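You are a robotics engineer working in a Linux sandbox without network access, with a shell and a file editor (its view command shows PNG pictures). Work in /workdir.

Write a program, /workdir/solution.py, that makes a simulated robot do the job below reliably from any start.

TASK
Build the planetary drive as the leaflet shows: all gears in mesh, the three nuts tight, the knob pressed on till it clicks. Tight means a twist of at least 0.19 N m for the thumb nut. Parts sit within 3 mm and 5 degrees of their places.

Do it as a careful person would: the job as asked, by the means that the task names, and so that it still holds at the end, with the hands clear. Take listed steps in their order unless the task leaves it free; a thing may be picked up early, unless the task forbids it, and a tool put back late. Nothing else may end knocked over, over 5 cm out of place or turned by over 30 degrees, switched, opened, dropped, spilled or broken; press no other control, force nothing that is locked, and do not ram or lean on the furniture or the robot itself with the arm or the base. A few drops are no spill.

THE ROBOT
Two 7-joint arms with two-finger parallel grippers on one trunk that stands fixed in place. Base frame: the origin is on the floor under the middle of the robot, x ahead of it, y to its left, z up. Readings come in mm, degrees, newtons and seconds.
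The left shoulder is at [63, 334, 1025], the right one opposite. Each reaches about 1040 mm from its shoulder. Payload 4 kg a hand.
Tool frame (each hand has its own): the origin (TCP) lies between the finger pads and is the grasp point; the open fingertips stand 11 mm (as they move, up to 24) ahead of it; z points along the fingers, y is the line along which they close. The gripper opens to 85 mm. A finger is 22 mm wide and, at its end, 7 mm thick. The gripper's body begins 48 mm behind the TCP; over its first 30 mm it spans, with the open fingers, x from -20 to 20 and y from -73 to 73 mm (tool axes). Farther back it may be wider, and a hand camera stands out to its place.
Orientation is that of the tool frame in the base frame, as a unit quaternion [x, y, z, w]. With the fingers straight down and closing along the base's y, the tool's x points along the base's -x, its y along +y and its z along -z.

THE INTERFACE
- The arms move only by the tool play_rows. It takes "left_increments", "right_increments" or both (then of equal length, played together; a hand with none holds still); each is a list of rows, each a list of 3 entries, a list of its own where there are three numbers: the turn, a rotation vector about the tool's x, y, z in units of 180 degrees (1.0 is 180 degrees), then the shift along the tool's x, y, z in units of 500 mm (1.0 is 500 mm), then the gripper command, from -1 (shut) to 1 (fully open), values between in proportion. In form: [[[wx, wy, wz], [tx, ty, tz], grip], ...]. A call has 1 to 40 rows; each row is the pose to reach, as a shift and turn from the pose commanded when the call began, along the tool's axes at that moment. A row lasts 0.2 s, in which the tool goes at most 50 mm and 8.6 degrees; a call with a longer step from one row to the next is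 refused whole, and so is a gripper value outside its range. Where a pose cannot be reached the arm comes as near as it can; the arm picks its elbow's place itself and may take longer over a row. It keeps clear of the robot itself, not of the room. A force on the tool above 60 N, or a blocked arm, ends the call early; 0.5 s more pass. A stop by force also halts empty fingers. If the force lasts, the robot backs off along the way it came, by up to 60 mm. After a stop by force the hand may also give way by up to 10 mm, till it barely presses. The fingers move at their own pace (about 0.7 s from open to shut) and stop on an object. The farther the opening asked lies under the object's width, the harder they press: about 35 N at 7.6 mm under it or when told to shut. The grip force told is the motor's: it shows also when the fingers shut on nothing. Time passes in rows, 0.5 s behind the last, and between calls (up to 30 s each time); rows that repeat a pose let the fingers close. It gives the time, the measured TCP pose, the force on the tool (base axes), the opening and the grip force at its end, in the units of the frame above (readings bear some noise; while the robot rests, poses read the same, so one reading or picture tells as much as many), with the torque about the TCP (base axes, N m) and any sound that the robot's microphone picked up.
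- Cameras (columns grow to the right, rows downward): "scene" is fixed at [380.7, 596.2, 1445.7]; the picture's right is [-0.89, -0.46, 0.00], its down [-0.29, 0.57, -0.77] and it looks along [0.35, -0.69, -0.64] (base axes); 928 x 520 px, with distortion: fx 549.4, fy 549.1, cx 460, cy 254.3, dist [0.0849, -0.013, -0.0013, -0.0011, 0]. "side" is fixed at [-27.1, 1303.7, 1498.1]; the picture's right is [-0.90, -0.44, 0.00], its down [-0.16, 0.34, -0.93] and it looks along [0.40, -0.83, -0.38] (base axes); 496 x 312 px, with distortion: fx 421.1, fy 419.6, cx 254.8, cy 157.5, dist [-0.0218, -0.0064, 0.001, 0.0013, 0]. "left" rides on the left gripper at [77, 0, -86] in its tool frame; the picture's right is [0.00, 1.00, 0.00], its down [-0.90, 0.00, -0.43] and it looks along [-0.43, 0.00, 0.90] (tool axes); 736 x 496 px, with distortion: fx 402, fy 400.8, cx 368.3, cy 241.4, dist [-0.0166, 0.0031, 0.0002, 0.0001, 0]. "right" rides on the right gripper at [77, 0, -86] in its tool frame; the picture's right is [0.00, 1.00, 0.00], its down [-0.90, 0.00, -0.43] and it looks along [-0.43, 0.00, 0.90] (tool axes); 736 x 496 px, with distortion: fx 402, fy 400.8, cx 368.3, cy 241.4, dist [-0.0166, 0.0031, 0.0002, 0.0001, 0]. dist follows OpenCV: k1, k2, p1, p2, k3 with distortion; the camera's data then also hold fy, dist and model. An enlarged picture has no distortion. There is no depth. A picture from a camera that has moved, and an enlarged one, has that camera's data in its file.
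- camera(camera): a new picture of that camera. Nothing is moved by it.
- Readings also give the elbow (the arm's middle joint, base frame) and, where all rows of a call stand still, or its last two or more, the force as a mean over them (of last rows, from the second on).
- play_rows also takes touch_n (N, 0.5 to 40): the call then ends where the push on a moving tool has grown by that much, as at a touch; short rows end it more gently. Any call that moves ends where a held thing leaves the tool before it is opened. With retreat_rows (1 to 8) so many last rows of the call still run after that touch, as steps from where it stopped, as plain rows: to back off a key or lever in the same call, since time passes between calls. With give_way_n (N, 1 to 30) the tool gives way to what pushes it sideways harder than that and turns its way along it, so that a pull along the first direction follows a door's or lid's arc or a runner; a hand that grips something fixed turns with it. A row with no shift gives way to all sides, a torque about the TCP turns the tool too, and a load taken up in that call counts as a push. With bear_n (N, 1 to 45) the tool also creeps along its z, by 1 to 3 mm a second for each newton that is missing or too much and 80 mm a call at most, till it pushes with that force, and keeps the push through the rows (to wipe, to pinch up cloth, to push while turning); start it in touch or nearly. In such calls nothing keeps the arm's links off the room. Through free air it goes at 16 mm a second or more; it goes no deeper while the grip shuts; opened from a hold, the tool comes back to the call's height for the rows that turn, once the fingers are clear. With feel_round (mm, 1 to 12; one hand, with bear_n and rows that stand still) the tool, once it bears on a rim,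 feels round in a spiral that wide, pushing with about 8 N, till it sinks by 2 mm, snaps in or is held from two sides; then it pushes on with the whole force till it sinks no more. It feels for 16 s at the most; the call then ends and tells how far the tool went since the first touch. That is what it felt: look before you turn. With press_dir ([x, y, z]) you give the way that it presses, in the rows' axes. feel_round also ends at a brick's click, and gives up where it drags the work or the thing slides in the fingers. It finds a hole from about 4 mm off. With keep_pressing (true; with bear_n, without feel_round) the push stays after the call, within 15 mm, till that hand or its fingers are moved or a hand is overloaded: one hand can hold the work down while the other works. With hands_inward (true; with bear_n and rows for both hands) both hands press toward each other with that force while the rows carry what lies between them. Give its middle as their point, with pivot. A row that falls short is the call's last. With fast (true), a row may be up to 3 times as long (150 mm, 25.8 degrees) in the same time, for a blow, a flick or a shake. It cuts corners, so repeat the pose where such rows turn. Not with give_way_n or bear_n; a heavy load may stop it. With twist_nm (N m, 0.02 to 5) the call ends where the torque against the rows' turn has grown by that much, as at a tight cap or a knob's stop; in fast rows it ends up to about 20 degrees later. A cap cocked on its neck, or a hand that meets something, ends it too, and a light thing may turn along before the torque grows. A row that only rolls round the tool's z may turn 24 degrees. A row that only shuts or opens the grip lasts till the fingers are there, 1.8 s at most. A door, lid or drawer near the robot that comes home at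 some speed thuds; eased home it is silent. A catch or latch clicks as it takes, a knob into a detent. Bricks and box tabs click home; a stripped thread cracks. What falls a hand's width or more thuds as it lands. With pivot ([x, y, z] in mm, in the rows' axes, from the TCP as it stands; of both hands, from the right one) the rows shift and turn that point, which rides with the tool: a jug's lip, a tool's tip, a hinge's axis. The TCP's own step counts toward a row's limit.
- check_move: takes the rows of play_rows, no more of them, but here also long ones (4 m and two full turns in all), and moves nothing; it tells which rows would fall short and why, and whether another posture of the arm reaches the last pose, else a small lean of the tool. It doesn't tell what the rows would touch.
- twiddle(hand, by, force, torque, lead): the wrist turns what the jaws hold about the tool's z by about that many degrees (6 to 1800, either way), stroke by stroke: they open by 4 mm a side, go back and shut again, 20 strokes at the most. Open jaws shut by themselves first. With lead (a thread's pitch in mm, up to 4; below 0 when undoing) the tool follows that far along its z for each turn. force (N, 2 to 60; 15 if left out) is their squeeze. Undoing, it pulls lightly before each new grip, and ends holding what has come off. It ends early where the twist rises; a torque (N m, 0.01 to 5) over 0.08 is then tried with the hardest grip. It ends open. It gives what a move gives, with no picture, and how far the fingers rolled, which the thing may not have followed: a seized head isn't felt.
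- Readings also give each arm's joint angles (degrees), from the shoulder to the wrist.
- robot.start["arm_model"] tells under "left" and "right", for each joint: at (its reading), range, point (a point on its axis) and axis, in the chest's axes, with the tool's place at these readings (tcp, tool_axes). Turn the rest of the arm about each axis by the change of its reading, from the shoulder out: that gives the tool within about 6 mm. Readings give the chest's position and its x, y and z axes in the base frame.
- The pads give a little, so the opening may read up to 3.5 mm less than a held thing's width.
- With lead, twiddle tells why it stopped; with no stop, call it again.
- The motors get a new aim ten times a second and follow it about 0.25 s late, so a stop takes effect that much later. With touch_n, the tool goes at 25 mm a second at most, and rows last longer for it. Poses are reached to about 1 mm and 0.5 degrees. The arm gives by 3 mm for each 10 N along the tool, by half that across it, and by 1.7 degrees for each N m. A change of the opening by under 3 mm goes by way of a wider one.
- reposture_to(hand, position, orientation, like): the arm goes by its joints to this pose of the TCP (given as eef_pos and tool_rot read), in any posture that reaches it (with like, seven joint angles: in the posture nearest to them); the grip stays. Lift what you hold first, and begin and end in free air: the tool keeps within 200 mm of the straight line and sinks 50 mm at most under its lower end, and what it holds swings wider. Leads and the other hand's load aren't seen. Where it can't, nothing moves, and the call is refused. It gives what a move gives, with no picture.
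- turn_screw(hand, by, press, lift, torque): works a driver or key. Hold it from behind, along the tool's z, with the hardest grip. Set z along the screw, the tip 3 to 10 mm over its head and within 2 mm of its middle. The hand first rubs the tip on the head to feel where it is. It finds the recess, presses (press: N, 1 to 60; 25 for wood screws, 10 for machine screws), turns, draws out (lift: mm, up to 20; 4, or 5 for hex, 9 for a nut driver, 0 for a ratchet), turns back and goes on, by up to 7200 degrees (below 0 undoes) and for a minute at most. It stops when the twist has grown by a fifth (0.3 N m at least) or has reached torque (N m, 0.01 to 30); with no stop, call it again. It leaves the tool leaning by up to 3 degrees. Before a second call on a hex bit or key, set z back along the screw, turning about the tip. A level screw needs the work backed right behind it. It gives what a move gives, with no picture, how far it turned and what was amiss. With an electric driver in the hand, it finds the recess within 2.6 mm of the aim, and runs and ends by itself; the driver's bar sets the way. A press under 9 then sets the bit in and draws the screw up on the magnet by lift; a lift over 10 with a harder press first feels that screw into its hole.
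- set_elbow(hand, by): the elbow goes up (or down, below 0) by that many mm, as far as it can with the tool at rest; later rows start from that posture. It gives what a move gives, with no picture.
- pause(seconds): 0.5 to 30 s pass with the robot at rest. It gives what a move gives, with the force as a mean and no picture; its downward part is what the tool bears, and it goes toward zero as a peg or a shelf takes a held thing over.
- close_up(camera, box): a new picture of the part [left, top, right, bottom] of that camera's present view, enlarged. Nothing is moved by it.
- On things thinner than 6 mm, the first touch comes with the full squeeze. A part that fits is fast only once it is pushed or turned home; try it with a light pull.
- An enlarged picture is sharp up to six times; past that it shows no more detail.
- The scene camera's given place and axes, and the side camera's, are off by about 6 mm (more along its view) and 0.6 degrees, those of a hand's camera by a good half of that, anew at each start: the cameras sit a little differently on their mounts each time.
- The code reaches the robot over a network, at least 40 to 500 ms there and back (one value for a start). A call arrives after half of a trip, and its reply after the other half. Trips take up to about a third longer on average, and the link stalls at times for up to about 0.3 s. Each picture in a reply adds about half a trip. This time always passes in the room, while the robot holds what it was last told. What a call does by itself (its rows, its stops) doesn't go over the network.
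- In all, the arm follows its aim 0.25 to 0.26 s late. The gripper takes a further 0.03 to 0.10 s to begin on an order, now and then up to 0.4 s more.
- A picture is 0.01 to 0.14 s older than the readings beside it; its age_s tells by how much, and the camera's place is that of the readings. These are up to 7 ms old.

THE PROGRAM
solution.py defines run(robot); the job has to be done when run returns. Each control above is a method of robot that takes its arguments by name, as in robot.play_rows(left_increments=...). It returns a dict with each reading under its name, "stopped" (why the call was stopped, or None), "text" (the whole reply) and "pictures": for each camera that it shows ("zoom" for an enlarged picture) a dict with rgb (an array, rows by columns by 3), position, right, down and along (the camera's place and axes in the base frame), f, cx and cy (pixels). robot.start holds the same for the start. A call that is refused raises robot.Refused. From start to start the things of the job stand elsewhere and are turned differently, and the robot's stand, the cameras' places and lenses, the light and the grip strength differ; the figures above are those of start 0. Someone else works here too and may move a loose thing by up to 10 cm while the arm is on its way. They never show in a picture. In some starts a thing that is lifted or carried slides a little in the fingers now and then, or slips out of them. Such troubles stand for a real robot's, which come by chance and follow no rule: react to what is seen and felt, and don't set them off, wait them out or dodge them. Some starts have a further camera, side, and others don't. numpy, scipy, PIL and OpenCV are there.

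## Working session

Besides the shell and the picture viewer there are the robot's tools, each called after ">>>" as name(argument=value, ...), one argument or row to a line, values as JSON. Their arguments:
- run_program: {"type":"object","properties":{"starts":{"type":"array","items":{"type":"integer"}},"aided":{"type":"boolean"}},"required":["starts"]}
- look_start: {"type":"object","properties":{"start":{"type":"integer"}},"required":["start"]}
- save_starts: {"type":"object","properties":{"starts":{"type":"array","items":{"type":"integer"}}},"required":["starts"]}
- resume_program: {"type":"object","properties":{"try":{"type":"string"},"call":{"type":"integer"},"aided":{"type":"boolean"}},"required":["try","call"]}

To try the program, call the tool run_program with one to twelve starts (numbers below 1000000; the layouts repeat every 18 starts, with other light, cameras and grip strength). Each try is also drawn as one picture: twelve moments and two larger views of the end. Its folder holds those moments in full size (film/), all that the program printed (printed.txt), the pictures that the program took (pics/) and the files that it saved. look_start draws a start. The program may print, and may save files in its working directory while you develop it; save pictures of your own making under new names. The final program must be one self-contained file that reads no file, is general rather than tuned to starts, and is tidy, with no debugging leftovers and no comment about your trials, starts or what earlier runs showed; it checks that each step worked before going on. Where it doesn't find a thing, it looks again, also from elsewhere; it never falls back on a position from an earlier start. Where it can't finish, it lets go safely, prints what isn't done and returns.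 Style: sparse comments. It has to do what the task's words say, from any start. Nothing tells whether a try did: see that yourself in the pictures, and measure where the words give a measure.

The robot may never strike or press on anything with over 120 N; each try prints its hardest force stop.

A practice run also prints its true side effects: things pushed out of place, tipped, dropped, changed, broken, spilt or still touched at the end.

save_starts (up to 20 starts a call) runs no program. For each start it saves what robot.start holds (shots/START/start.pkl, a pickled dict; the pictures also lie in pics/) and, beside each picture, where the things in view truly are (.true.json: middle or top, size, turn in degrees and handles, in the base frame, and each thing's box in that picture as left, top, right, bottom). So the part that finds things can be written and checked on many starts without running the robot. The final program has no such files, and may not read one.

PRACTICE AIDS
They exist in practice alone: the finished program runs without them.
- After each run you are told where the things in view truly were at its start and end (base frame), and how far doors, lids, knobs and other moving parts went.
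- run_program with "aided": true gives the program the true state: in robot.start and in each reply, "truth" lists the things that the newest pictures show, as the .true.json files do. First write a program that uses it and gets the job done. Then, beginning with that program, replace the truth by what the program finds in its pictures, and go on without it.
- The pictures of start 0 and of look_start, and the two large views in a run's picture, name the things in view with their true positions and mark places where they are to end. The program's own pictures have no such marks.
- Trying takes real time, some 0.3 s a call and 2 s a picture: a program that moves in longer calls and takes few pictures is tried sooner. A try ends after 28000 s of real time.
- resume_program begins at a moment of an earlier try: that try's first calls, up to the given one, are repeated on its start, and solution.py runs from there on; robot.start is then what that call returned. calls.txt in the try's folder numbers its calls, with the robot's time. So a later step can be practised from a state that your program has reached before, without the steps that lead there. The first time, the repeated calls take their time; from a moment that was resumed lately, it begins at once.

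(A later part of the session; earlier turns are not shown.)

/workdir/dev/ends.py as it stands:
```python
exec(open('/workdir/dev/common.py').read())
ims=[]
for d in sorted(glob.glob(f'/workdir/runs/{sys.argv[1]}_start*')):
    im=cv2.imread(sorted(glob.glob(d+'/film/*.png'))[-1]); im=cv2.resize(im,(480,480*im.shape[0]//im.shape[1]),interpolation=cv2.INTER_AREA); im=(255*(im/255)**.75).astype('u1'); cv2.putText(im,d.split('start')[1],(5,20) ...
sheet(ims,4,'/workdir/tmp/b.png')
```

>>> run_program(
  starts=[316,317,318,319,320,321,322,323,328,333],
)

```text
start 316: the program ran to its end; ended at 1640 s after 665 calls; force stops 0; side effects: none; picture: runs/048_start316/film.png
truly, at the start (base frame, mm): drive base middle [595.0, 440.0, 783.0], turned -45.0 degrees; brass bush middle [706.0, 151.0, 756.0], turned 12.0 degrees; planet gear middle [351.0, 641.0, 755.0], turned 41.0 degrees; brass bush middle [526.0, 273.0, 748.0], turned -94.0 degrees; planet gear middle [528.0, 794.0, 747.0], turned 22.0 degrees; brass bush middle [728.0, 309.0, 756.0], turned -14.0 degrees; planet gear middle [480.0, 332.0, 747.0], turned 128.0 degrees; sun gear middle [760.0, 352.0, 770.0], turned -46.0 degrees; ring gear middle [447.0, 556.0, 755.0], turned -48.0 degrees; gear cover middle [870.0, 233.0, 756.0], turned 180.0 degrees; thumb nut middle [768.0, 73.0, 750.0], turned 8.0 degrees; thumb nut middle [662.0, 283.0, 755.0], turned 122.0 degrees; thumb nut middle [674.0, 222.0, 755.0], turned 14.0 degrees; hand knob middle [557.0, 313.0, 750.0], turned -166.0 degrees; ring gear board middle [395.0, 572.0, 744.0], turned -48.0 degrees; leaflet middle [743.0, 587.0, 873.0], turned -45.0 degrees
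truly, at the end (base frame, mm): drive base middle [595.0, 440.0, 783.0], turned -45.0 degrees; brass bush middle [556.0, 450.0, 806.0], turned 14.0 degrees; planet gear middle [607.0, 400.0, 805.0], turned 46.0 degrees; planet gear middle [557.0, 449.0, 805.0], turned 26.0 degrees; planet gear middle [624.0, 468.0, 805.0], turned 142.0 degrees; sun gear middle [595.0, 440.0, 820.0], turned -47.0 degrees; ring gear middle [596.0, 437.0, 805.0], turned -69.0 degrees; gear cover middle [596.0, 440.0, 823.0], turned -165.0 degrees; thumb nut middle [624.0, 468.0, 826.0], turned 70.0 degrees; thumb nut middle [606.0, 401.0, 826.0], turned 102.0 degrees; thumb nut middle [556.0, 450.0, 826.0], turned 8.0 degrees; hand knob middle [595.0, 440.0, 842.0], turned -169.0 degrees; knurled nut middle [61.0, 839.0, 830.0], turned -45.0 degrees; new pinion middle [224.0, 733.0, 754.0], turned -45.0 degrees; rack jaw middle [92.0, 855.0, 817.0], turned 135.0 degrees; spares tray middle [224.0, 733.0, 749.0], turned -45.0 degrees
truly, parts that move: door turns from 0 (shut) to 100 (open) degrees: 0 at the start, 0 to 0 on the way, 0 at the end
Setback: no thumb nut lies where one seemed to.
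The planetary drive is built.

start 317: the program ran to its end; ended at 1854 s after 827 calls; force stops 0; side effects: none; picture: runs/048_start317/film.png
truly, at the start (base frame, mm): drive base middle [686.0, -167.0, 783.0], turned 95.0 degrees; brass bush middle [567.0, -195.0, 748.0], turned 163.0 degrees; planet gear middle [718.0, 196.0, 755.0], turned 133.0 degrees; brass bush middle [883.0, -426.0, 748.0], turned 39.0 degrees; planet gear middle [954.0, 143.0, 747.0], turned 139.0 degrees; brass bush middle [603.0, -341.0, 756.0], turned -65.0 degrees; planet gear middle [555.0, -95.0, 747.0], turned -1.0 degrees; sun gear middle [784.0, -388.0, 770.0], turned 44.0 degrees; ring gear middle [731.0, 33.0, 755.0], turned -89.0 degrees; gear cover middle [743.0, -525.0, 756.0], turned 172.0 degrees; thumb nut middle [605.0, -268.0, 752.0], turned 0.0 degrees; thumb nut middle [708.0, -313.0, 755.0], turned 171.0 degrees; hand knob middle [560.0, 246.0, 750.0], turned -62.0 degrees; ring gear board middle [702.0, 80.0, 744.0], turned -89.0 degrees
truly, at the end (base frame, mm): drive base middle [686.0, -167.0, 783.0], turned 95.0 degrees; planet gear middle [646.0, -170.0, 805.0], turned -176.0 degrees; brass bush middle [646.0, -170.0, 806.0], turned 42.0 degrees; planet gear middle [709.0, -200.0, 805.0], turned 139.0 degrees; planet gear middle [704.0, -130.0, 805.0], turned 16.0 degrees; sun gear middle [686.0, -167.0, 820.0], turned 34.0 degrees; ring gear middle [687.0, -167.0, 805.0], turned -60.0 degrees; gear cover middle [686.0, -168.0, 823.0], turned -146.0 degrees; thumb nut middle [709.0, -200.0, 826.0], turned -112.0 degrees; thumb nut middle [646.0, -170.0, 826.0], turned -95.0 degrees; thumb nut middle [703.0, -130.0,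 826.0], turned -121.0 degrees; hand knob middle [686.0, -167.0, 842.0], turned -84.0 degrees; knurled nut middle [636.0, 500.0, 830.0], turned -90.0 degrees; sun gear board middle [694.0, -420.0, 744.0], turned -95.0 degrees; shaft bracket middle [677.0, 500.0, 823.0], turned -90.0 degrees; rack jaw middle [670.0, 490.0, 817.0], turned 90.0 degrees
Setback: the brass bush is no longer where it was.
Setback: no brass bush lies where one seemed to.
The planetary drive is built.

start 318: the program ran to its end; ended at 1793 s after 750 calls; force stops 0; side effects: none; picture: runs/048_start318/film.png
truly, at the start (base frame, mm): drive base middle [710.0, -54.0, 783.0], turned -89.0 degrees; brass bush middle [569.0, 4.0, 748.0], turned 121.0 degrees; planet gear middle [832.0, 256.0, 754.0], turned 86.0 degrees; brass bush middle [569.0, -51.0, 748.0], turned 9.0 degrees; planet gear middle [586.0, 178.0, 752.0], turned 94.0 degrees; brass bush middle [576.0, 122.0, 748.0], turned 135.0 degrees; planet gear middle [591.0, 283.0, 752.0], turned 178.0 degrees; sun gear middle [604.0, -284.0, 770.0], turned 74.0 degrees; ring gear middle [744.0, 137.0, 755.0], turned -90.0 degrees; gear cover middle [732.0, -338.0, 756.0], turned -91.0 degrees; thumb nut middle [705.0, -213.0, 755.0], turned -157.0 degrees; thumb nut middle [545.0, -117.0, 747.0], turned -172.0 degrees; thumb nut middle [557.0, -175.0, 747.0], turned -55.0 degrees; hand knob middle [593.0, -88.0, 750.0], turned 173.0 degrees; sun gear board middle [698.0, -282.0, 744.0], turned -91.0 degrees; ring gear board middle [716.0, 185.0, 744.0], turned -90.0 degrees
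truly, at the end (base frame, mm): drive base middle [710.0, -54.0, 783.0], turned -89.0 degrees; brass bush middle [750.0, -53.0, 806.0], turned -122.0 degrees; planet gear middle [689.0, -19.0, 805.0], turned 98.0 degrees; brass bush middle [689.0, -19.0, 806.0], turned 9.0 degrees; planet gear middle [691.0, -90.0, 805.0], turned -94.0 degrees; brass bush middle [690.0, -89.0, 806.0], turned 167.0 degrees; planet gear middle [750.0, -53.0, 805.0], turned 145.0 degrees; sun gear middle [710.0, -54.0, 820.0], turned 121.0 degrees; ring gear middle [710.0, -55.0, 805.0], turned -63.0 degrees; gear cover middle [711.0, -54.0, 823.0], turned 31.0 degrees; thumb nut middle [750.0, -53.0, 826.0], turned 169.0 degrees; thumb nut middle [690.0, -89.0, 826.0], turned 164.0 degrees; thumb nut middle [689.0, -19.0, 826.0], turned -77.0 degrees; hand knob middle [710.0, -54.0, 842.0], turned -179.0 degrees; sun gear board middle [698.0, -282.0, 744.0], turned -91.0 degrees; new pinion middle [677.0, 410.0, 754.0], turned -90.0 degrees
Setback: the left arm was stopped: stopped in row 8 (left hand): the held thing left the tool; the commanded pose is now the measured one.
The planetary drive is built.

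start 319: the program ran to its end; ended at 1689 s after 714 calls; force stops 0; side effects: none; picture: runs/048_start319/film.png
truly, at the start (base frame, mm): drive base middle [726.0, -117.0, 783.0], turned -82.0 degrees; brass bush middle [565.0, -188.0, 748.0], turned 168.0 degrees; planet gear middle [796.0, 285.0, 747.0], turned 148.0 degrees; brass bush middle [724.0, -493.0, 748.0], turned -93.0 degrees; planet gear middle [922.0, 172.0, 747.0], turned 142.0 degrees; brass bush middle [568.0, -349.0, 748.0], turned 5.0 degrees; planet gear middle [581.0, -7.0, 752.0], turned 168.0 degrees; sun gear middle [569.0, -130.0, 762.0], turned -129.0 degrees; ring gear middle [734.0, 80.0, 755.0], turned -88.0 degrees; gear cover middle [687.0, -327.0, 756.0], turned -167.0 degrees; thumb nut middle [552.0, -465.0, 747.0], turned -16.0 degrees; thumb nut middle [548.0, -232.0, 747.0], turned -5.0 degrees; thumb nut middle [928.0, -395.0, 747.0], turned 161.0 degrees; hand knob middle [554.0, 176.0, 750.0], turned -134.0 degrees; sun gear board middle [707.0, -355.0, 744.0], turned -90.0 degrees; ring gear board middle [705.0, 127.0, 744.0], turned -88.0 degrees
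truly, at the end (base frame, mm): drive base middle [727.0, -117.0, 783.0], turned -83.0 degrees; brass bush middle [702.0, -85.0, 806.0], turned -169.0 degrees; planet gear middle [702.0, -85.0, 805.0], turned 80.0 degrees; planet gear middle [767.0, -112.0, 805.0], turned 150.0 degrees; brass bush middle [711.0, -155.0, 806.0], turned 42.0 degrees; planet gear middle [711.0, -154.0, 805.0], turned 128.0 degrees; sun gear middle [727.0, -117.0, 820.0], turned -143.0 degrees; ring gear middle [726.0, -118.0, 805.0], turned -83.0 degrees; gear cover middle [727.0, -117.0, 823.0], turned -83.0 degrees; thumb nut middle [702.0, -85.0, 826.0], turned 13.0 degrees; thumb nut middle [711.0, -154.0, 826.0], turned -39.0 degrees; thumb nut middle [767.0, -112.0, 826.0], turned 162.0 degrees; hand knob middle [727.0, -117.0, 842.0], turned -152.0 degrees; knurled nut middle [636.0, 550.0, 830.0], turned -90.0 degrees; rack jaw middle [670.0, 540.0, 817.0], turned 90.0 degrees; shaft bracket middle [677.0, 550.0, 823.0], turned -90.0 degrees
The planetary drive is built.

start 320: the program ran to its end; ended at 1915 s after 733 calls; force stops 0; side effects: none; picture: runs/048_start320/film.png
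truly, at the start (base frame, mm): drive base middle [711.0, -97.0, 783.0], turned -89.0 degrees; brass bush middle [568.0, -472.0, 748.0], turned -178.0 degrees; planet gear middle [568.0, 108.0, 754.0], turned -162.0 degrees; brass bush middle [545.0, -148.0, 748.0], turned -133.0 degrees; planet gear middle [777.0, 274.0, 753.0], turned -172.0 degrees; brass bush middle [569.0, -187.0, 748.0], turned 70.0 degrees; planet gear middle [578.0, 305.0, 747.0], turned 95.0 degrees; sun gear middle [568.0, -300.0, 762.0], turned 122.0 degrees; ring gear middle [714.0, 85.0, 755.0], turned -92.0 degrees; gear cover middle [750.0, -421.0, 756.0], turned -88.0 degrees; thumb nut middle [568.0, -43.0, 747.0], turned 83.0 degrees; thumb nut middle [671.0, -260.0, 755.0], turned -118.0 degrees; thumb nut middle [786.0, -312.0, 755.0], turned 142.0 degrees; hand knob middle [897.0, 169.0, 750.0], turned 46.0 degrees; ring gear board middle [687.0, 133.0, 744.0], turned -92.0 degrees; sun gear board middle [713.0, -367.0, 744.0], turned -88.0 degrees
truly, at the end (base frame, mm): drive base middle [710.0, -97.0, 783.0], turned -89.0 degrees; brass bush middle [691.0, -133.0, 806.0], turned -112.0 degrees; planet gear middle [689.0, -63.0, 805.0], turned -168.0 degrees; brass bush middle [751.0, -97.0, 806.0], turned -177.0 degrees; planet gear middle [691.0, -132.0, 805.0], turned 144.0 degrees; brass bush middle [689.0, -62.0, 806.0], turned 113.0 degrees; planet gear middle [751.0, -96.0, 805.0], turned 48.0 degrees; sun gear middle [711.0, -97.0, 820.0], turned 122.0 degrees; ring gear middle [711.0, -97.0, 805.0], turned -46.0 degrees; gear cover middle [711.0, -97.0, 823.0], turned -89.0 degrees; thumb nut middle [751.0, -97.0, 826.0], turned 125.0 degrees; thumb nut middle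 [690.0, -62.0, 826.0], turned -134.0 degrees; thumb nut middle [691.0, -133.0, 826.0], turned 165.0 degrees; hand knob middle [711.0, -97.0, 842.0], turned 40.0 degrees; knurled nut middle [636.0, 550.0, 830.0], turned -90.0 degrees; sun gear board middle [713.0, -367.0, 744.0], turned -88.0 degrees
Setback: no planet gear lies where one seemed to.
The planetary drive is built.

start 321: the program ran to its end; ended at 2024 s after 731 calls; force stops 0; side effects: none; picture: runs/048_start321/film.png
truly, at the start (base frame, mm): drive base middle [736.0, -74.0, 783.0], turned -89.0 degrees; brass bush middle [629.0, 7.0, 748.0], turned 111.0 degrees; planet gear middle [729.0, 269.0, 755.0], turned -125.0 degrees; brass bush middle [575.0, -138.0, 748.0], turned -6.0 degrees; planet gear middle [536.0, 44.0, 747.0], turned -49.0 degrees; brass bush middle [705.0, 36.0, 748.0], turned 110.0 degrees; planet gear middle [560.0, 285.0, 747.0], turned -174.0 degrees; sun gear middle [561.0, -268.0, 762.0], turned -161.0 degrees; ring gear middle [735.0, 138.0, 755.0], turned -90.0 degrees; gear cover middle [720.0, -400.0, 756.0], turned 135.0 degrees; thumb nut middle [618.0, -122.0, 747.0], turned -40.0 degrees; thumb nut middle [557.0, -180.0, 747.0], turned -89.0 degrees; thumb nut middle [740.0, -257.0, 755.0], turned -82.0 degrees; hand knob middle [571.0, -68.0, 750.0], turned 55.0 degrees; ring gear board middle [707.0, 185.0, 744.0], turned -90.0 degrees; new pinion middle [677.0, 410.0, 754.0], turned -90.0 degrees
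truly, at the end (base frame, mm): drive base middle [736.0, -74.0, 783.0], turned -89.0 degrees; brass bush middle [777.0, -73.0, 806.0], turned 117.0 degrees; planet gear middle [715.0, -39.0, 805.0], turned 121.0 degrees; brass bush middle [716.0, -110.0, 806.0], turned -9.0 degrees; planet gear middle [716.0, -109.0, 805.0], turned 25.0 degrees; brass bush middle [715.0, -39.0, 806.0], turned 118.0 degrees; planet gear middle [776.0, -73.0, 805.0], turned 169.0 degrees; sun gear middle [736.0, -74.0, 820.0], turned -90.0 degrees; ring gear middle [736.0, -74.0, 805.0], turned -63.0 degrees; gear cover middle [736.0, -74.0, 823.0], turned 150.0 degrees; thumb nut middle [776.0, -73.0, 826.0], turned -44.0 degrees; thumb nut middle [715.0, -39.0, 826.0], turned -114.0 degrees; thumb nut middle [716.0, -109.0, 826.0], turned 5.0 degrees; hand knob middle [736.0, -74.0, 842.0], turned 53.0 degrees; knurled nut middle [636.0, 600.0, 830.0], turned -90.0 degrees; sun gear board middle [707.0, -305.0, 744.0], turned -90.0 degrees
The planetary drive is built.

start 322: the program ran to its end; ended at 1773 s after 714 calls; force stops 0; side effects: none; picture: runs/048_start322/film.png
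truly, at the start (base frame, mm): drive base middle [726.0, -107.0, 783.0], turned -92.0 degrees; brass bush middle [637.0, -340.0, 756.0], turned 13.0 degrees; planet gear middle [870.0, 189.0, 747.0], turned 36.0 degrees; brass bush middle [781.0, -299.0, 756.0], turned -38.0 degrees; planet gear middle [568.0, 301.0, 747.0], turned -22.0 degrees; brass bush middle [560.0, -386.0, 748.0], turned 10.0 degrees; planet gear middle [587.0, -91.0, 747.0], turned -25.0 degrees; sun gear middle [598.0, -451.0, 770.0], turned -169.0 degrees; ring gear middle [720.0, 103.0, 755.0], turned -1.0 degrees; gear cover middle [769.0, -451.0, 756.0], turned -132.0 degrees; thumb nut middle [554.0, -330.0, 747.0], turned -109.0 degrees; thumb nut middle [666.0, -263.0, 755.0], turned -166.0 degrees; thumb nut middle [593.0, -185.0, 747.0], turned -120.0 degrees; hand knob middle [531.0, 98.0, 750.0], turned -174.0 degrees; sun gear board middle [705.0, -367.0, 744.0], turned -90.0 degrees; ring gear board middle [681.0, 133.0, 744.0], turned -92.0 degrees
truly, at the end (base frame, mm): drive base middle [726.0, -107.0, 783.0], turned -92.0 degrees; brass bush middle [767.0, -108.0, 806.0], turned 14.0 degrees; planet gear middle [768.0, -107.0, 805.0], turned 22.0 degrees; planet gear middle [708.0, -71.0, 805.0], turned -75.0 degrees; planet gear middle [706.0, -141.0, 805.0], turned -1.0 degrees; sun gear middle [727.0, -107.0, 820.0], turned -91.0 degrees; ring gear middle [728.0, -106.0, 805.0], turned 28.0 degrees; gear cover middle [726.0, -106.0, 823.0], turned -93.0 degrees; thumb nut middle [707.0, -71.0, 826.0], turned 109.0 degrees; thumb nut middle [705.0, -141.0, 826.0], turned 169.0 degrees; thumb nut middle [767.0, -108.0, 826.0], turned -131.0 degrees; hand knob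 middle [727.0, -107.0, 842.0], turned 178.0 degrees; knurled nut middle [636.0, 550.0, 830.0], turned -90.0 degrees; sun gear board middle [705.0, -367.0, 744.0], turned -90.0 degrees; rack jaw middle [670.0, 540.0, 817.0], turned 90.0 degrees; shaft bracket middle [677.0, 550.0, 823.0], turned -90.0 degrees
The planetary drive is built.

start 323: the program ran to its end; ended at 1864 s after 786 calls; force stops 0; side effects: none; picture: runs/048_start323/film.png
truly, at the start (base frame, mm): drive base middle [731.0, -93.0, 783.0], turned -88.0 degrees; brass bush middle [568.0, -167.0, 748.0], turned 23.0 degrees; planet gear middle [923.0, 238.0, 747.0], turned -65.0 degrees; brass bush middle [648.0, -364.0, 756.0], turned 94.0 degrees; planet gear middle [596.0, -95.0, 747.0], turned 130.0 degrees; brass bush middle [551.0, -451.0, 748.0], turned 117.0 degrees; planet gear middle [592.0, 167.0, 754.0], turned -11.0 degrees; sun gear middle [559.0, -351.0, 762.0], turned 76.0 degrees; ring gear middle [735.0, 88.0, 755.0], turned -90.0 degrees; gear cover middle [745.0, -407.0, 756.0], turned -92.0 degrees; thumb nut middle [749.0, -511.0, 747.0], turned -143.0 degrees; thumb nut middle [559.0, -294.0, 747.0], turned -128.0 degrees; thumb nut middle [616.0, -485.0, 750.0], turned -9.0 degrees; hand knob middle [567.0, -243.0, 750.0], turned -100.0 degrees; ring gear board middle [707.0, 135.0, 744.0], turned -90.0 degrees; sun gear board middle [712.0, -350.0, 744.0], turned -92.0 degrees
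truly, at the end (base frame, mm): drive base middle [731.0, -93.0, 783.0], turned -88.0 degrees; brass bush middle [712.0, -128.0, 806.0], turned 25.0 degrees; planet gear middle [772.0, -91.0, 805.0], turned -69.0 degrees; brass bush middle [772.0, -91.0, 806.0], turned 97.0 degrees; planet gear middle [710.0, -58.0, 805.0], turned 122.0 degrees; brass bush middle [710.0, -58.0, 806.0], turned -151.0 degrees; planet gear middle [713.0, -128.0, 805.0], turned 76.0 degrees; sun gear middle [731.0, -92.0, 820.0], turned 121.0 degrees; ring gear middle [732.0, -92.0, 805.0], turned -61.0 degrees; gear cover middle [731.0, -92.0, 823.0], turned -88.0 degrees; thumb nut middle [772.0, -91.0, 826.0], turned -27.0 degrees; thumb nut middle [710.0, -58.0, 826.0], turned 47.0 degrees; thumb nut middle [712.0, -128.0, 826.0], turned 91.0 degrees; hand knob middle [731.0, -92.0, 842.0], turned -105.0 degrees; sun gear board middle [712.0, -350.0, 744.0], turned -92.0 degrees; rack jaw middle [670.0, 540.0, 817.0], turned 90.0 degrees
The planetary drive is built.

start 328: the program ran to its end; ended at 1423 s after 662 calls; force stops 0; side effects: none; picture: runs/048_start328/film.png
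truly, at the start (base frame, mm): drive base middle [561.0, 552.0, 783.0], turned -43.0 degrees; brass bush middle [813.0, 221.0, 748.0], turned 88.0 degrees; planet gear middle [147.0, 732.0, 747.0], turned -151.0 degrees; brass bush middle [557.0, 379.0, 756.0], turned -68.0 degrees; planet gear middle [477.0, 942.0, 747.0], turned -91.0 degrees; brass bush middle [501.0, 450.0, 748.0], turned 169.0 degrees; planet gear middle [289.0, 895.0, 747.0], turned 129.0 degrees; sun gear middle [479.0, 392.0, 762.0], turned 20.0 degrees; ring gear middle [369.0, 634.0, 755.0], turned 137.0 degrees; gear cover middle [776.0, 333.0, 756.0], turned -47.0 degrees; thumb nut middle [439.0, 447.0, 747.0], turned -90.0 degrees; thumb nut middle [859.0, 441.0, 747.0], turned 25.0 degrees; thumb nut middle [704.0, 146.0, 747.0], turned 162.0 degrees; hand knob middle [284.0, 719.0, 758.0], turned 122.0 degrees; door middle [334.0, -334.0, 999.0], turned to 0.0 degrees (shut 0.0, open 100.0); new pinion middle [189.0, 839.0, 754.0], turned -45.0 degrees
truly, at the end (base frame, mm): drive base middle [562.0, 552.0, 783.0], turned -43.0 degrees; brass bush middle [522.0, 561.0, 806.0], turned 89.0 degrees; planet gear middle [573.0, 514.0, 805.0], turned -144.0 degrees; brass bush middle [589.0, 581.0, 806.0], turned -52.0 degrees; planet gear middle [589.0, 581.0, 805.0], turned -96.0 degrees; brass bush middle [573.0, 514.0, 806.0], turned 178.0 degrees; planet gear middle [522.0, 561.0, 805.0], turned 122.0 degrees; sun gear middle [562.0, 552.0, 820.0], turned 14.0 degrees; ring gear middle [561.0, 551.0, 805.0], turned 111.0 degrees; gear cover middle [562.0, 552.0, 823.0], turned -43.0 degrees; thumb nut middle [522.0, 561.0, 826.0], turned 164.0 degrees; thumb nut middle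 [589.0, 582.0, 826.0], turned 3.0 degrees; thumb nut middle [573.0, 513.0, 826.0], turned -157.0 degrees; hand knob middle [562.0, 552.0, 842.0], turned 119.0 degrees; door middle [334.0, -334.0, 999.0], turned to 0.0 degrees (shut 0.0, open 100.0); new pinion middle [189.0, 839.0, 754.0], turned -45.0 degrees
truly, parts that move: door turns from 0 (shut) to 100 (open) degrees: 0 at the start, 0 to 0 on the way, 0 at the end
The planetary drive is built.

start 333: the program ran to its end; ended at 1793 s after 764 calls; force stops 0; side effects: none; picture: runs/048_start333/film.png
truly, at the start (base frame, mm): drive base middle [660.0, -206.0, 783.0], turned 16.0 degrees; brass bush middle [837.0, -354.0, 746.0], turned -97.0 degrees; planet gear middle [956.0, 71.0, 747.0], turned 65.0 degrees; brass bush middle [562.0, -521.0, 748.0], turned -58.0 degrees; planet gear middle [552.0, 61.0, 747.0], turned 47.0 degrees; brass bush middle [721.0, -605.0, 748.0], turned -20.0 degrees; planet gear middle [581.0, -30.0, 752.0], turned 58.0 degrees; sun gear middle [661.0, -347.0, 770.0], turned -107.0 degrees; ring gear middle [735.0, -12.0, 755.0], turned -90.0 degrees; gear cover middle [742.0, -510.0, 756.0], turned -90.0 degrees; thumb nut middle [618.0, -453.0, 755.0], turned -60.0 degrees; thumb nut middle [548.0, -338.0, 747.0], turned -96.0 degrees; thumb nut middle [733.0, -365.0, 755.0], turned -179.0 degrees; hand knob middle [521.0, -198.0, 750.0], turned -149.0 degrees; ring gear board middle [707.0, 35.0, 744.0], turned -90.0 degrees
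truly, at the end (base frame, mm): drive base middle [660.0, -206.0, 783.0], turned 15.0 degrees; brass bush middle [699.0, -216.0, 806.0], turned -19.0 degrees; planet gear middle [700.0, -216.0, 805.0], turned 59.0 degrees; brass bush middle [632.0, -235.0, 806.0], turned -69.0 degrees; planet gear middle [650.0, -167.0, 805.0], turned -63.0 degrees; brass bush middle [649.0, -167.0, 806.0], turned -17.0 degrees; planet gear middle [632.0, -234.0, 805.0], turned 61.0 degrees; sun gear middle [660.0, -206.0, 820.0], turned -108.0 degrees; ring gear middle [661.0, -206.0, 805.0], turned -112.0 degrees; gear cover middle [659.0, -206.0, 823.0], turned -105.0 degrees; thumb nut middle [649.0, -167.0, 826.0], turned -172.0 degrees; thumb nut middle [699.0, -216.0, 826.0], turned -117.0 degrees; thumb nut middle [632.0, -235.0, 826.0], turned 112.0 degrees; hand knob middle [660.0, -206.0, 842.0], turned -144.0 degrees; door middle [-50.0, -672.0, 999.0], turned to 0.0 degrees (shut 0.0, open 100.0)
truly, parts that move: door turns from 0 (shut) to 100 (open) degrees: 0 at the start, 0 to 0 on the way, 0 at the end
Setback: no planet gear lies where one seemed to.
The planetary drive is built.
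```

```bash
cd /workdir && cp solution.py tmp/solution_048.py && rm -rf tmp/src_048 && cp -r src tmp/src_048 && python3 dev/ends.py 048; ls runs/048_start316 runs/048_start316/film | head -40; ls runs/048_start316/pics | tail -20
```

```text
runs/048_start316:
calls.txt
film
film.png
pics
printed.txt
solution.py

runs/048_start316/film:
00_0s.png
01_50s.png
02_94s.png
03_158s.png
04_255s.png
05_397s.png
06_548s.png
07_758s.png
08_940s.png
09_1169s.png
10_1374s.png
11_1640s.png
640_zoom.json
640_zoom.png
698_zoom.json
698_zoom.png
700_zoom.json
700_zoom.png
702_zoom.json
702_zoom.png
704_zoom.json
704_zoom.png
707_zoom.json
707_zoom.png
715_zoom.json
715_zoom.png
717_left.json
717_left.png
718_zoom.json
718_zoom.png
720_zoom.json
720_zoom.png
```

View /workdir/tmp/b.png

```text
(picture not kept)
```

```bash
cd /workdir && cat src/h_job.py
```

```text
# ---------------------------------------------------------------- the job

@dataclass(frozen=True, eq=False)
class Step:
    shape: Shape
    place: np.ndarray   # of the part's foot, in the base's frame
    travel: float       # from where it meets its guide down to its seat


STEPS = ([Step(BUSH, stud, 29) for stud in STUDS] + [Step(PLANET, stud, 16) for stud in STUDS]
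         + [Step(SUN, 0 * Z, 15), Step(RING, 0 * Z, 15), Step(COVER, COVER_SEAT * Z, 17.8)]
         + [Step(NUT, stud + 21.5 * Z, 7.5) for stud in STUDS] + [Step(KNOB, 34.5 * Z, 8.5)])
OVERVIEW = ((100, 130), (400, 120), (230, 200), (100, 400), (100, 650), (400, 760), (150, 860))
ATTEMPTS, FIRST_STROKE = 14, 90
SNUG, TWISTS = 0.16, (0.3, 0.27, 0.24, 0.22, 0.21)   # N m; the later twists are for fingers that slip before the first


class Job:
    def __init__(self, robot):
        self.robot, self.room = robot, Room()
        self.arms = left, right = [Hand(robot, side, self.room) for side in ("left", "right")]
        left.other, right.other = right, left
        self.hands = []      # the arms that reach the work
        self.hand = None     # the one at work; it has measured the base
        self.seated, self.done = {}, []

    # ------------ finding things

    def find_bench(self):
        for camera in ("scene", "right", "left", "side"):
            if camera in self.robot.start["pictures"]:
                found = self.room.sketch(View(self.robot.camera(camera=camera)["pictures"][camera]))
                if found and all(arm.gaps([arm.q], self.room.fixtures)[0] > -120 for arm in self.arms):
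                    return
        self.room.bench = None
        for arm in self.arms:   # the hands may be in the way
            arm.move(arm.aim + (arm.shoulder[2] + np.random.uniform(20, 200) - arm.aim.p[2]) * Z)
        raise Trouble("the bench with the ring gear is not in plain sight")

    def prepare(self):
        if self.room.bench is None:
            self.find_bench()
        middles = {arm: self.room.bench.world([270, y, 30]) for arm, y in zip(self.arms, (530, 410))}
        spans = {arm: norm(middles[arm] - arm.shoulder) for arm in self.arms}
        self.hands = [arm for arm in self.arms if spans[arm] <= max(900, min(spans.values()))]
        views = {}
        for arm in self.hands:
            arm.other.park()
            views[arm] = arm.calibrate(middles[arm]) + self.overview(arm)
        if self.room.find_edges(sum(views.values(), [])) > 90:
            raise Trouble("the bench ends elsewhere than it seemed to")
        for measure in (self.room.find_base, self.room.find_edges, self.room.furnish, self.take_stock):
            measure(sum(views.values(), []))
        for arm in self.hands[::-1]:
            self.use(arm)
            close = self.inspect(4)
            arm.mount = refine_mount(arm.mount, BASE, self.room.base.pose, views[arm] + close)
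        self.hand = None

    def nearest(self, point):
        return sorted(self.hands, key=lambda arm: norm(arm.shoulder - point) - 70 * (arm is self.hand))

    def overview(self, arm, shift=(0, 0)):
        points = [self.room.bench.world([*np.add(spot, shift), 0]) for spot in OVERVIEW]
        return [arm.overlook(point) for point in points if self.nearest(point)[0] is arm]

    def take_stock(self, views):
        self.room.parts = [part for part in self.room.parts if part.mounted]
        self.room.spot_parts(views)

    def survey(self):
        """Looks the whole bench over again, from new places."""
        views, self.hand = [], None
        for arm in sorted(self.hands, key=lambda arm: arm.parked):
            arm.other.park()
            for shift in np.outer((-1, 1), 60 * toward(np.random.uniform(0, 180))[:2]):
                views += self.overview(arm, shift)
        self.take_stock(views)
        return views

    def look_round(self, point):
        return [self.hand.overlook(point + 75 * toward(self.room.bench.yaw + a)) for a in (60, 180, 300)]

    def loose(self, shape):
        """The parts of a kind yet to be mounted: first any on the base, then the surest, last the troublesome."""
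        return sorted((part for part in self.room.parts if part.shape is shape and not part.mounted),
                      key=lambda part: (part.visits // 3, part.middle[2] < self.room.base.pose.p[2], part.doubt))

    def find(self, shape):
        if all(part.visits >= 6 for part in self.loose(shape)):
            views = self.survey()
            self.room.spot_on_base(views, shape)
            self.room.spot_by_leaflet(views, shape)
        if not self.loose(shape):
            raise Trouble(f"no {shape.name} is in sight")
        part = self.loose(shape)[0]
        part.visits += 1
        return part

    def examine(self, part):
        """Measures a part from close by."""
        views, radius = [], max(part.shape.radius, part.shape.height / 2) + 15
        for count in (1, 2, 3, 4):
            views.append(self.hand.look(part.middle, min(radius, 80), views))
            if count > 1:
                pose, score = locate(part.shape, part.pose, self.room.screened(views, part))
                score *= self.room.has_room(part.shape, pose)
                if score > (0.48 if radius > 50 else FAIR) and (count > 2 or score > 0.45 and pose.tilt < 20):
                    part.pose, part.doubt = pose.levelled(part.shape.height / 2) if pose.tilt * radius < 80 else pose, 0
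                    return self.room.drop_doubles(part)
                if score > 0.55:
                    part.pose = pose
                elif score < 0.35 and count > 2:
                    break
        self.room.parts.remove(part)
        self.room.spot_parts(self.look_round(part.middle), part.middle)
        for again in self.loose(part.shape):
            if again.doubt and norm((again.middle - part.middle)[:2]) < 5:
                self.room.parts.remove(again)
        raise Trouble(f"no {part.shape.name} lies where one seemed to")

    def inspect(self, count=2):
        """Measures the base afresh and gives the views of it."""
        base = self.room.base
        for _ in range(3):
            views = []
            for _ in range(count):
                views.append(self.hand.look(base.pose.at(15), 82, views, slant=35))
            if self.room.measure_base(views):
                return views
            self.room.find_base(self.look_round(base.pose.p))
        raise Trouble("the drive base can't be measured")

    def use(self, arm):
        if arm is not self.hand:
            arm.other.park()
            self.hand = arm
            self.inspect()

    def base_stayed(self):
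        """Whether the base still seems to stand where it was measured."""
        view, shifts = self.hand.picture(), []
        for part in [self.room.base, *self.seated.values()]:
            pose, score = fit(part.shape, part.pose, self.room.screened([view], part), (2, 1.2, 0.7, 0.5), SHIFT)
            if score > 0.5:
                shifts.append(pose.p - part.pose.p)
        return bool(shifts) and norm(np.median(shifts, 0)) < 1.2

    # ------------ setting parts down on the bench

    def free_spots(self, part):
        """Level places with room round them, and their costs."""
        room, radius = self.room, max(part.shape.radius, part.shape.height / 2)
        spots = grid(room.bench, (radius + 65, 120), (room.depth - 150, 800), 12).reshape(-1, 3)
        floors = room.floor(spots[:, None] + min(radius + 8, 50) * toward(np.arange(0, 360, 45)))
        spots[:, 2] = floors[:, 0]
        things = room.furniture + [other for other in room.parts if other is not part]
        gap = np.min([thing.distance(spots + 5 * Z) for thing in things], 0) - radius
        cost = 60 / np.clip(gap, 1, 90) + np.max([norm(spots - arm.shoulder) for arm in self.hands], 0) / 200
        cost += norm(spots - part.middle) / 400 + np.where((gap < 8) | (np.ptp(floors, axis=1) > 0), np.inf, 0)
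        best = []
        while np.isfinite(cost.min()) and len(best) < 5:
            best.append((spots[cost.argmin()], cost.min()))
            cost[norm(spots - spots[cost.argmin()]) < 60] = np.inf
        if not best:
            raise Trouble(f"the bench has no room for the {part.shape.name}")
        return best

    def rests(self, arm, part, tool, spots, standing):
        """Poses in which a part held by tool can be let go, and their costs.

        A small part may lean a little, for it rights itself. A lying one should be easy to stand up."""
        side, poses, extra = unit(-tool.axis * [1, 1, 0]), [], []
        leaning = [unit(Z + 0.2 * side)] * bool(part.shape.radius < 15 and tool.tilt < 135)
        for i, up in enumerate([Z] + leaning if standing else [side]):
            R = swing(up, Z)
            rest = Part(part.shape, Pose(-R[:, 2] * part.shape.height / 2, R))
            poses += [rest.pose.turned(turn(a * Z), np.zeros(3)) + -rest.foot * Z for a in range(0, 360, SPIN_STEP)]
            extra += [0.5 * i] * (360 // SPIN_STEP)
        places = [pose + spot for spot, _ in spots for pose in poses]
        cost = np.add.outer([cost for _, cost in spots], extra).ravel()
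        if not standing:
            p, R = stack(places)
            R = stance(heading(R[:, :, 2]), -25)
            cost += np.minimum(arm.effort(p - 30 * R[:, :, 2], R, 36, arm.obstacles(part), 0), 6)
        return places, cost

    def set_down(self, standing):
        arm, part = self.hand, self.hand.load
        places, cost = self.rests(arm, part, arm.hold.inv(), self.free_spots(part), standing)
        goal = arm.carry(places + [place + 6 * Z for place in places], 45, np.r_[cost, cost + 3]) @ arm.hold.inv()
        arm.move(goal + 14 * Z, shift=15)
        arm.feel(26, 2.5, 1.5)
        arm.release()
        part.doubt = 1
        arm.withdraw()

    def rearrange(self, part):
        """Leaves a part on a free spot, standing if possible. False if it can't be grasped."""
        spots = self.free_spots(part)
        for standing in (True, False)[:1 + (part.pose.tilt > 30)]:
            def onward(arm, grasp):
                places, cost = self.rests(arm, part, grasp.tool, spots, standing)
                return np.min(cost + arm.costs_to_put(part, grasp.tool, grasp.width, places))

            if self.pick(part, onward, standing):
                self.set_down(standing)
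                return True
        return False

    def make_room(self, part):
        """Measures a neighbour of the part more closely, or else moves one away."""
        near = [other for other in self.room.parts
                if other is not part and not other.mounted and other.distance(part.middle) < part.shape.radius + 40]
        for other in sorted(near, key=lambda other: (not other.doubt, other.distance(part.middle))):
            if other.doubt:
                return self.examine(other)
            if self.rearrange(other):
                return
        raise Trouble(f"the fingers have no room at the {part.shape.name}")

    def pick(self, part, onward, standing=True):
        """Picks a part up with the nearest arm that has a grasp for it. False if none has."""
        for arm in self.nearest(part.middle):
            grasps = arm.choose(part, onward, standing)
            if grasps and arm is not self.hand:
                self.use(arm)
                self.examine(part)
                grasps = arm.choose(part, onward, standing)
            if grasps:
                arm.pick(part, grasps)
                return True
        return False

    # ------------ mounting

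    def seat(self, step):
        """Where a part belongs; the sun and the ring are turned to mesh with the planets as they stand."""
        base, spin = self.room.base.pose, 0
        if step.shape in (SUN, RING):
            lag = np.mean([wrap(part.pose.yaw - base.yaw, PLANET.period) / PLANET.period
                           for part in self.seated.values() if part.shape is PLANET])
            spin = (-lag if step.shape is SUN else lag + 0.5) * step.shape.period
        return (base @ Pose(step.place)).spun(spin)

    def sits(self, step, pose):
        seat = self.seat(step)
        off, spin = seat.local(pose.p), wrap(pose.yaw - seat.yaw, step.shape.period or 1e-6)
        highest = step.travel + 1 if step.shape is NUT else 2
        return pose.tilt < 4 and norm(off[:2]) < 2 and -2 < off[2] < highest and abs(spin) < 4

    def fetch(self, step):
        """Gives a part for this step, held so that it can be mounted unless it is in its place already."""
        for _ in range(6):
            part = self.find(step.shape)
            self.use(self.nearest(part.middle)[0])
            self.examine(part)

            def onward(arm, grasp):
                lean = np.degrees(np.arcsin(grasp.tool.R[2, 0]))
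                places, sweep = spins(self.seat(step), step.shape.period), FIRST_STROKE * (step.shape is NUT)
                return arm.costs_to_put(part, grasp.tool, grasp.width, places, sweep).min() + ((lean - 18) / 18) ** 2

            if self.sits(step, part.pose) or part.pose.tilt < 60 and self.pick(part, onward):
                return part
            if not self.rearrange(part):
                self.make_room(part)
        raise Trouble(f"the {step.shape.name} won't lie so that it can be mounted")

    def offer(self, step):
        """Holds the load just over its guide. Gives the tool's pose for the seated part."""
        arm, sweep = self.hand, FIRST_STROKE * (step.shape is NUT)
        rise = (SUN.height if len(self.seated) > 6 else STUD.height) + 14 - step.place[2]
        for doubtful in (True, False):
            place = arm.carry(spins(self.seat(step), step.shape.period), rise, sweep=sweep)
            if not doubtful or self.base_stayed():
                break
            self.inspect()
        for _ in range(2):
            arm.gauge_load()
            if arm.load.pose.tilt > 8:
                place = arm.carry(spins(self.seat(step), step.shape.period), rise, sweep=sweep)
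            goal = place @ arm.hold.inv()
            arm.move(goal + (step.travel + 3) * Z, shift=5, spin=4)
        return goal

    def slide_on(self, step, goal):
        """Lets the load down to its seat, and jiggles it where it catches. True if it got there."""
        arm = self.hand

        def gap():
            return arm.tcp.p[2] - goal.p[2]

        mouth = goal + (step.travel - 4) * Z
        arm.play(line(arm.aim, mouth, shift=1) + line(mouth, goal + -2 * Z, shift=2), touch_n=4)
        for force, radius in ((5, 1.4), (7, 2.1), (10, 2.8)):
            if gap() > 1:
                arm.play(line(arm.aim, goal + -2 * Z, shift=1.5), touch_n=force if gap() < step.travel - 3 else 4)
            if gap() < 2.5:
                break
            arm.jiggle(goal + gap() * Z, radius)
        return gap() < 2.5 and norm((arm.tcp.p - goal.p)[:2]) < 3

    def start_nut(self, step, goal):
        """Turns a nut onto its thread. True if it withstands a light pull."""
        arm = self.hand
        arm.play(line(arm.aim, goal, shift=0.8), touch_n=3)
        start = Pose(np.r_[goal.p[:2], arm.tcp.p[2] - 1], goal.R)
        path = helix(start, (goal @ arm.hold).p, FIRST_STROKE)
        arm.play(path + path[-1:], twist_nm=SNUG)
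        return not arm.feel(-7, 2.5, 0.7) and arm.holds()

    def press_knob(self, step, goal):
        """Presses the knob onto the shaft. True once it has clicked."""
        arm = self.hand
        arm.heard = ""
        arm.play(line(arm.aim, goal, shift=1), touch_n=3)
        for force in (9, 9, 13, 20):
            arm.play(line(arm.aim, goal + -force / 2 * Z, shift=1), touch_n=force)
            if "snap" in arm.heard or "click" in arm.heard:
                arm.feel(8, 7, 1)
                return True
            arm.jiggle(goal + (arm.tcp.p - goal.p) * Z, 1 + force / 12)
        return False

    def confirm(self, step, part):
        """Checks from two sides that a part sits as it should, and notes how."""
        part.mounted = True
        views = self.room.screened(self.inspect(), part)
        pose, score = fit(step.shape, part.pose, views, free=UPRIGHT)
        if score < 0.5:
            pose, score = max((pose, score + 0.05), locate(step.shape, part.pose, views), key=second)
        if score < 0.3 or not self.sits(step, pose):
            part.mounted, part.doubt = False, 1
            raise Trouble(f"the {step.shape.name} doesn't sit right")
        part.pose, self.seated[step] = pose, part

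    def put_on(self, step):
        arm, part = self.hand, self.hand.load
        insert = {NUT: self.start_nut, KNOB: self.press_knob}.get(step.shape, self.slide_on)
        for _ in range(3):
            if insert(step, self.offer(step)):
                arm.release()
                part.pose = part.pose.levelled()
                return arm.withdraw()
            arm.withdraw()
            self.inspect()
        raise Trouble(f"the {step.shape.name} won't go on")

    def mount(self, step):
        part = self.fetch(step)
        held = self.hand.load
        if held:
            self.put_on(step)
        if not held or step.shape is not KNOB:   # the click is the knob's proof
            self.confirm(step, part)

    def take_nut(self, nut, seat):
        """Brings the fingers round a started nut, so that they can turn it far. Gives that sweep."""
        options, width = {}, 2 * NUT.radius
        for arm, lean, sweep, rise in product(self.hands, range(0, 49, 8), (150, 120, 90, 60), (0, 1.5)):
            R = stance(0, lean)
            tip = min(0.3 * lean, 7.7) * X + (max(1.8 + 11 * R[0, 2], 3) + rise) * Z   # the pads cover the whole rim
            tool = Pose(tip - fingertip(width) * R[:, 2], R)
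            costs = np.max([arm.costs_to_put(nut, tool, width + 2, spins(Pose(p, nut.pose.R)), sweep)
                            for p in (nut.pose.p, seat.p)], 0)
            costs += rise + 200 / sweep + lean / 35 + 0.3 * (arm is not self.hand)
            options.setdefault((arm, sweep), []).extend(
                Grasp(spin @ tool, width, width + 9, cost) for spin, cost in zip(spins(Pose(np.zeros(3))), costs))
        arm, sweep = min(options, key=lambda key: min(grasp.cost for grasp in options[key]))
        self.use(arm)
        arm.reach_for(nut, options[arm, sweep], sweep)
        return sweep

    def tighten(self, step):
        """Runs a nut down stroke by stroke and pulls it tight. False if the fingers slip too soon."""
        nut = self.seated[step]
        sweep = self.take_nut(nut, self.seat(step))
        arm, seat = self.hand, self.seat(step)
        for _ in range(int((nut.pose.p[2] - seat.p[2] + 2) * 360 / sweep)):
            if arm.stroke(nut, seat, sweep, SNUG):
                break
        tight = any(arm.stroke(nut, seat, 45, twist, exact=True) for twist in TWISTS)
        arm.withdraw()
        views, seat = self.room.screened(self.inspect(), nut), self.seat(step)
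        nut.pose, _ = max((fit(NUT, seat + rise * Z, views, free=UPRIGHT) for rise in range(8)), key=second)
        if nut.pose.p[2] - seat.p[2] > 1.5:
            raise Trouble("the thumb nut has not come down")
        return tight

    # ------------ the whole

    def recover(self):
        """After trouble: gets the hand free and clear, and looks for what it has lost."""
        arm = self.hand
        if arm:
            arm.read(self.robot.pause(seconds=2))
            lost = arm.load if arm.load and not arm.holds() else None
            if lost:
                self.room.parts.remove(lost)
                arm.load = None
            arm.withdraw()
            if arm.load:
                self.set_down(standing=arm.hold.axis[2] < -0.4)
            if lost:
                views = self.look_round(lost.middle * [1, 1, 0] + self.room.level * Z)
                self.room.spot_parts(views, lost.middle)
                if self.room.base.distance(lost.middle) < 80:
                    self.room.spot_on_base(views, lost.shape)
            self.hand = None

    def carry_out(self, step):
        if step not in self.seated:
            self.mount(step)
        if step.shape is not NUT or any(self.tighten(step) for _ in range(4)):
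            self.done.append(step)
        else:
            print("A thumb nut is turned as hard as the fingers can, but doesn't prove tight.")

    def persist(self, task, *args):
        for attempt in range(ATTEMPTS):
            try:
                if attempt:
                    self.recover()
                return task(*args)
            except (Trouble, self.robot.Refused) as trouble:
                print(f"Setback: {trouble}.")
        raise Trouble("too many setbacks")

    def build(self):
        self.persist(self.prepare)
        for step in STEPS:
            self.persist(self.carry_out, step)

    def finish(self):
        """Lets go of anything still held, on whatever is beneath it, and takes the hands clear."""
        for arm in self.hands:
            if arm.load:
                arm.feel(250, 3, 4)
                arm.release()
                arm.withdraw()
            arm.park()


def run(robot):
    job = Job(robot)
    for task in (job.build, job.finish):
        try:
            task()
        except (Trouble, robot.Refused) as trouble:
            print(f"Stopped: {trouble}.")
    left = [step.shape.name for step in STEPS if step not in job.done]
    print("Not done: " + ", ".join(left) + "." if left else "The planetary drive is built.")
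```

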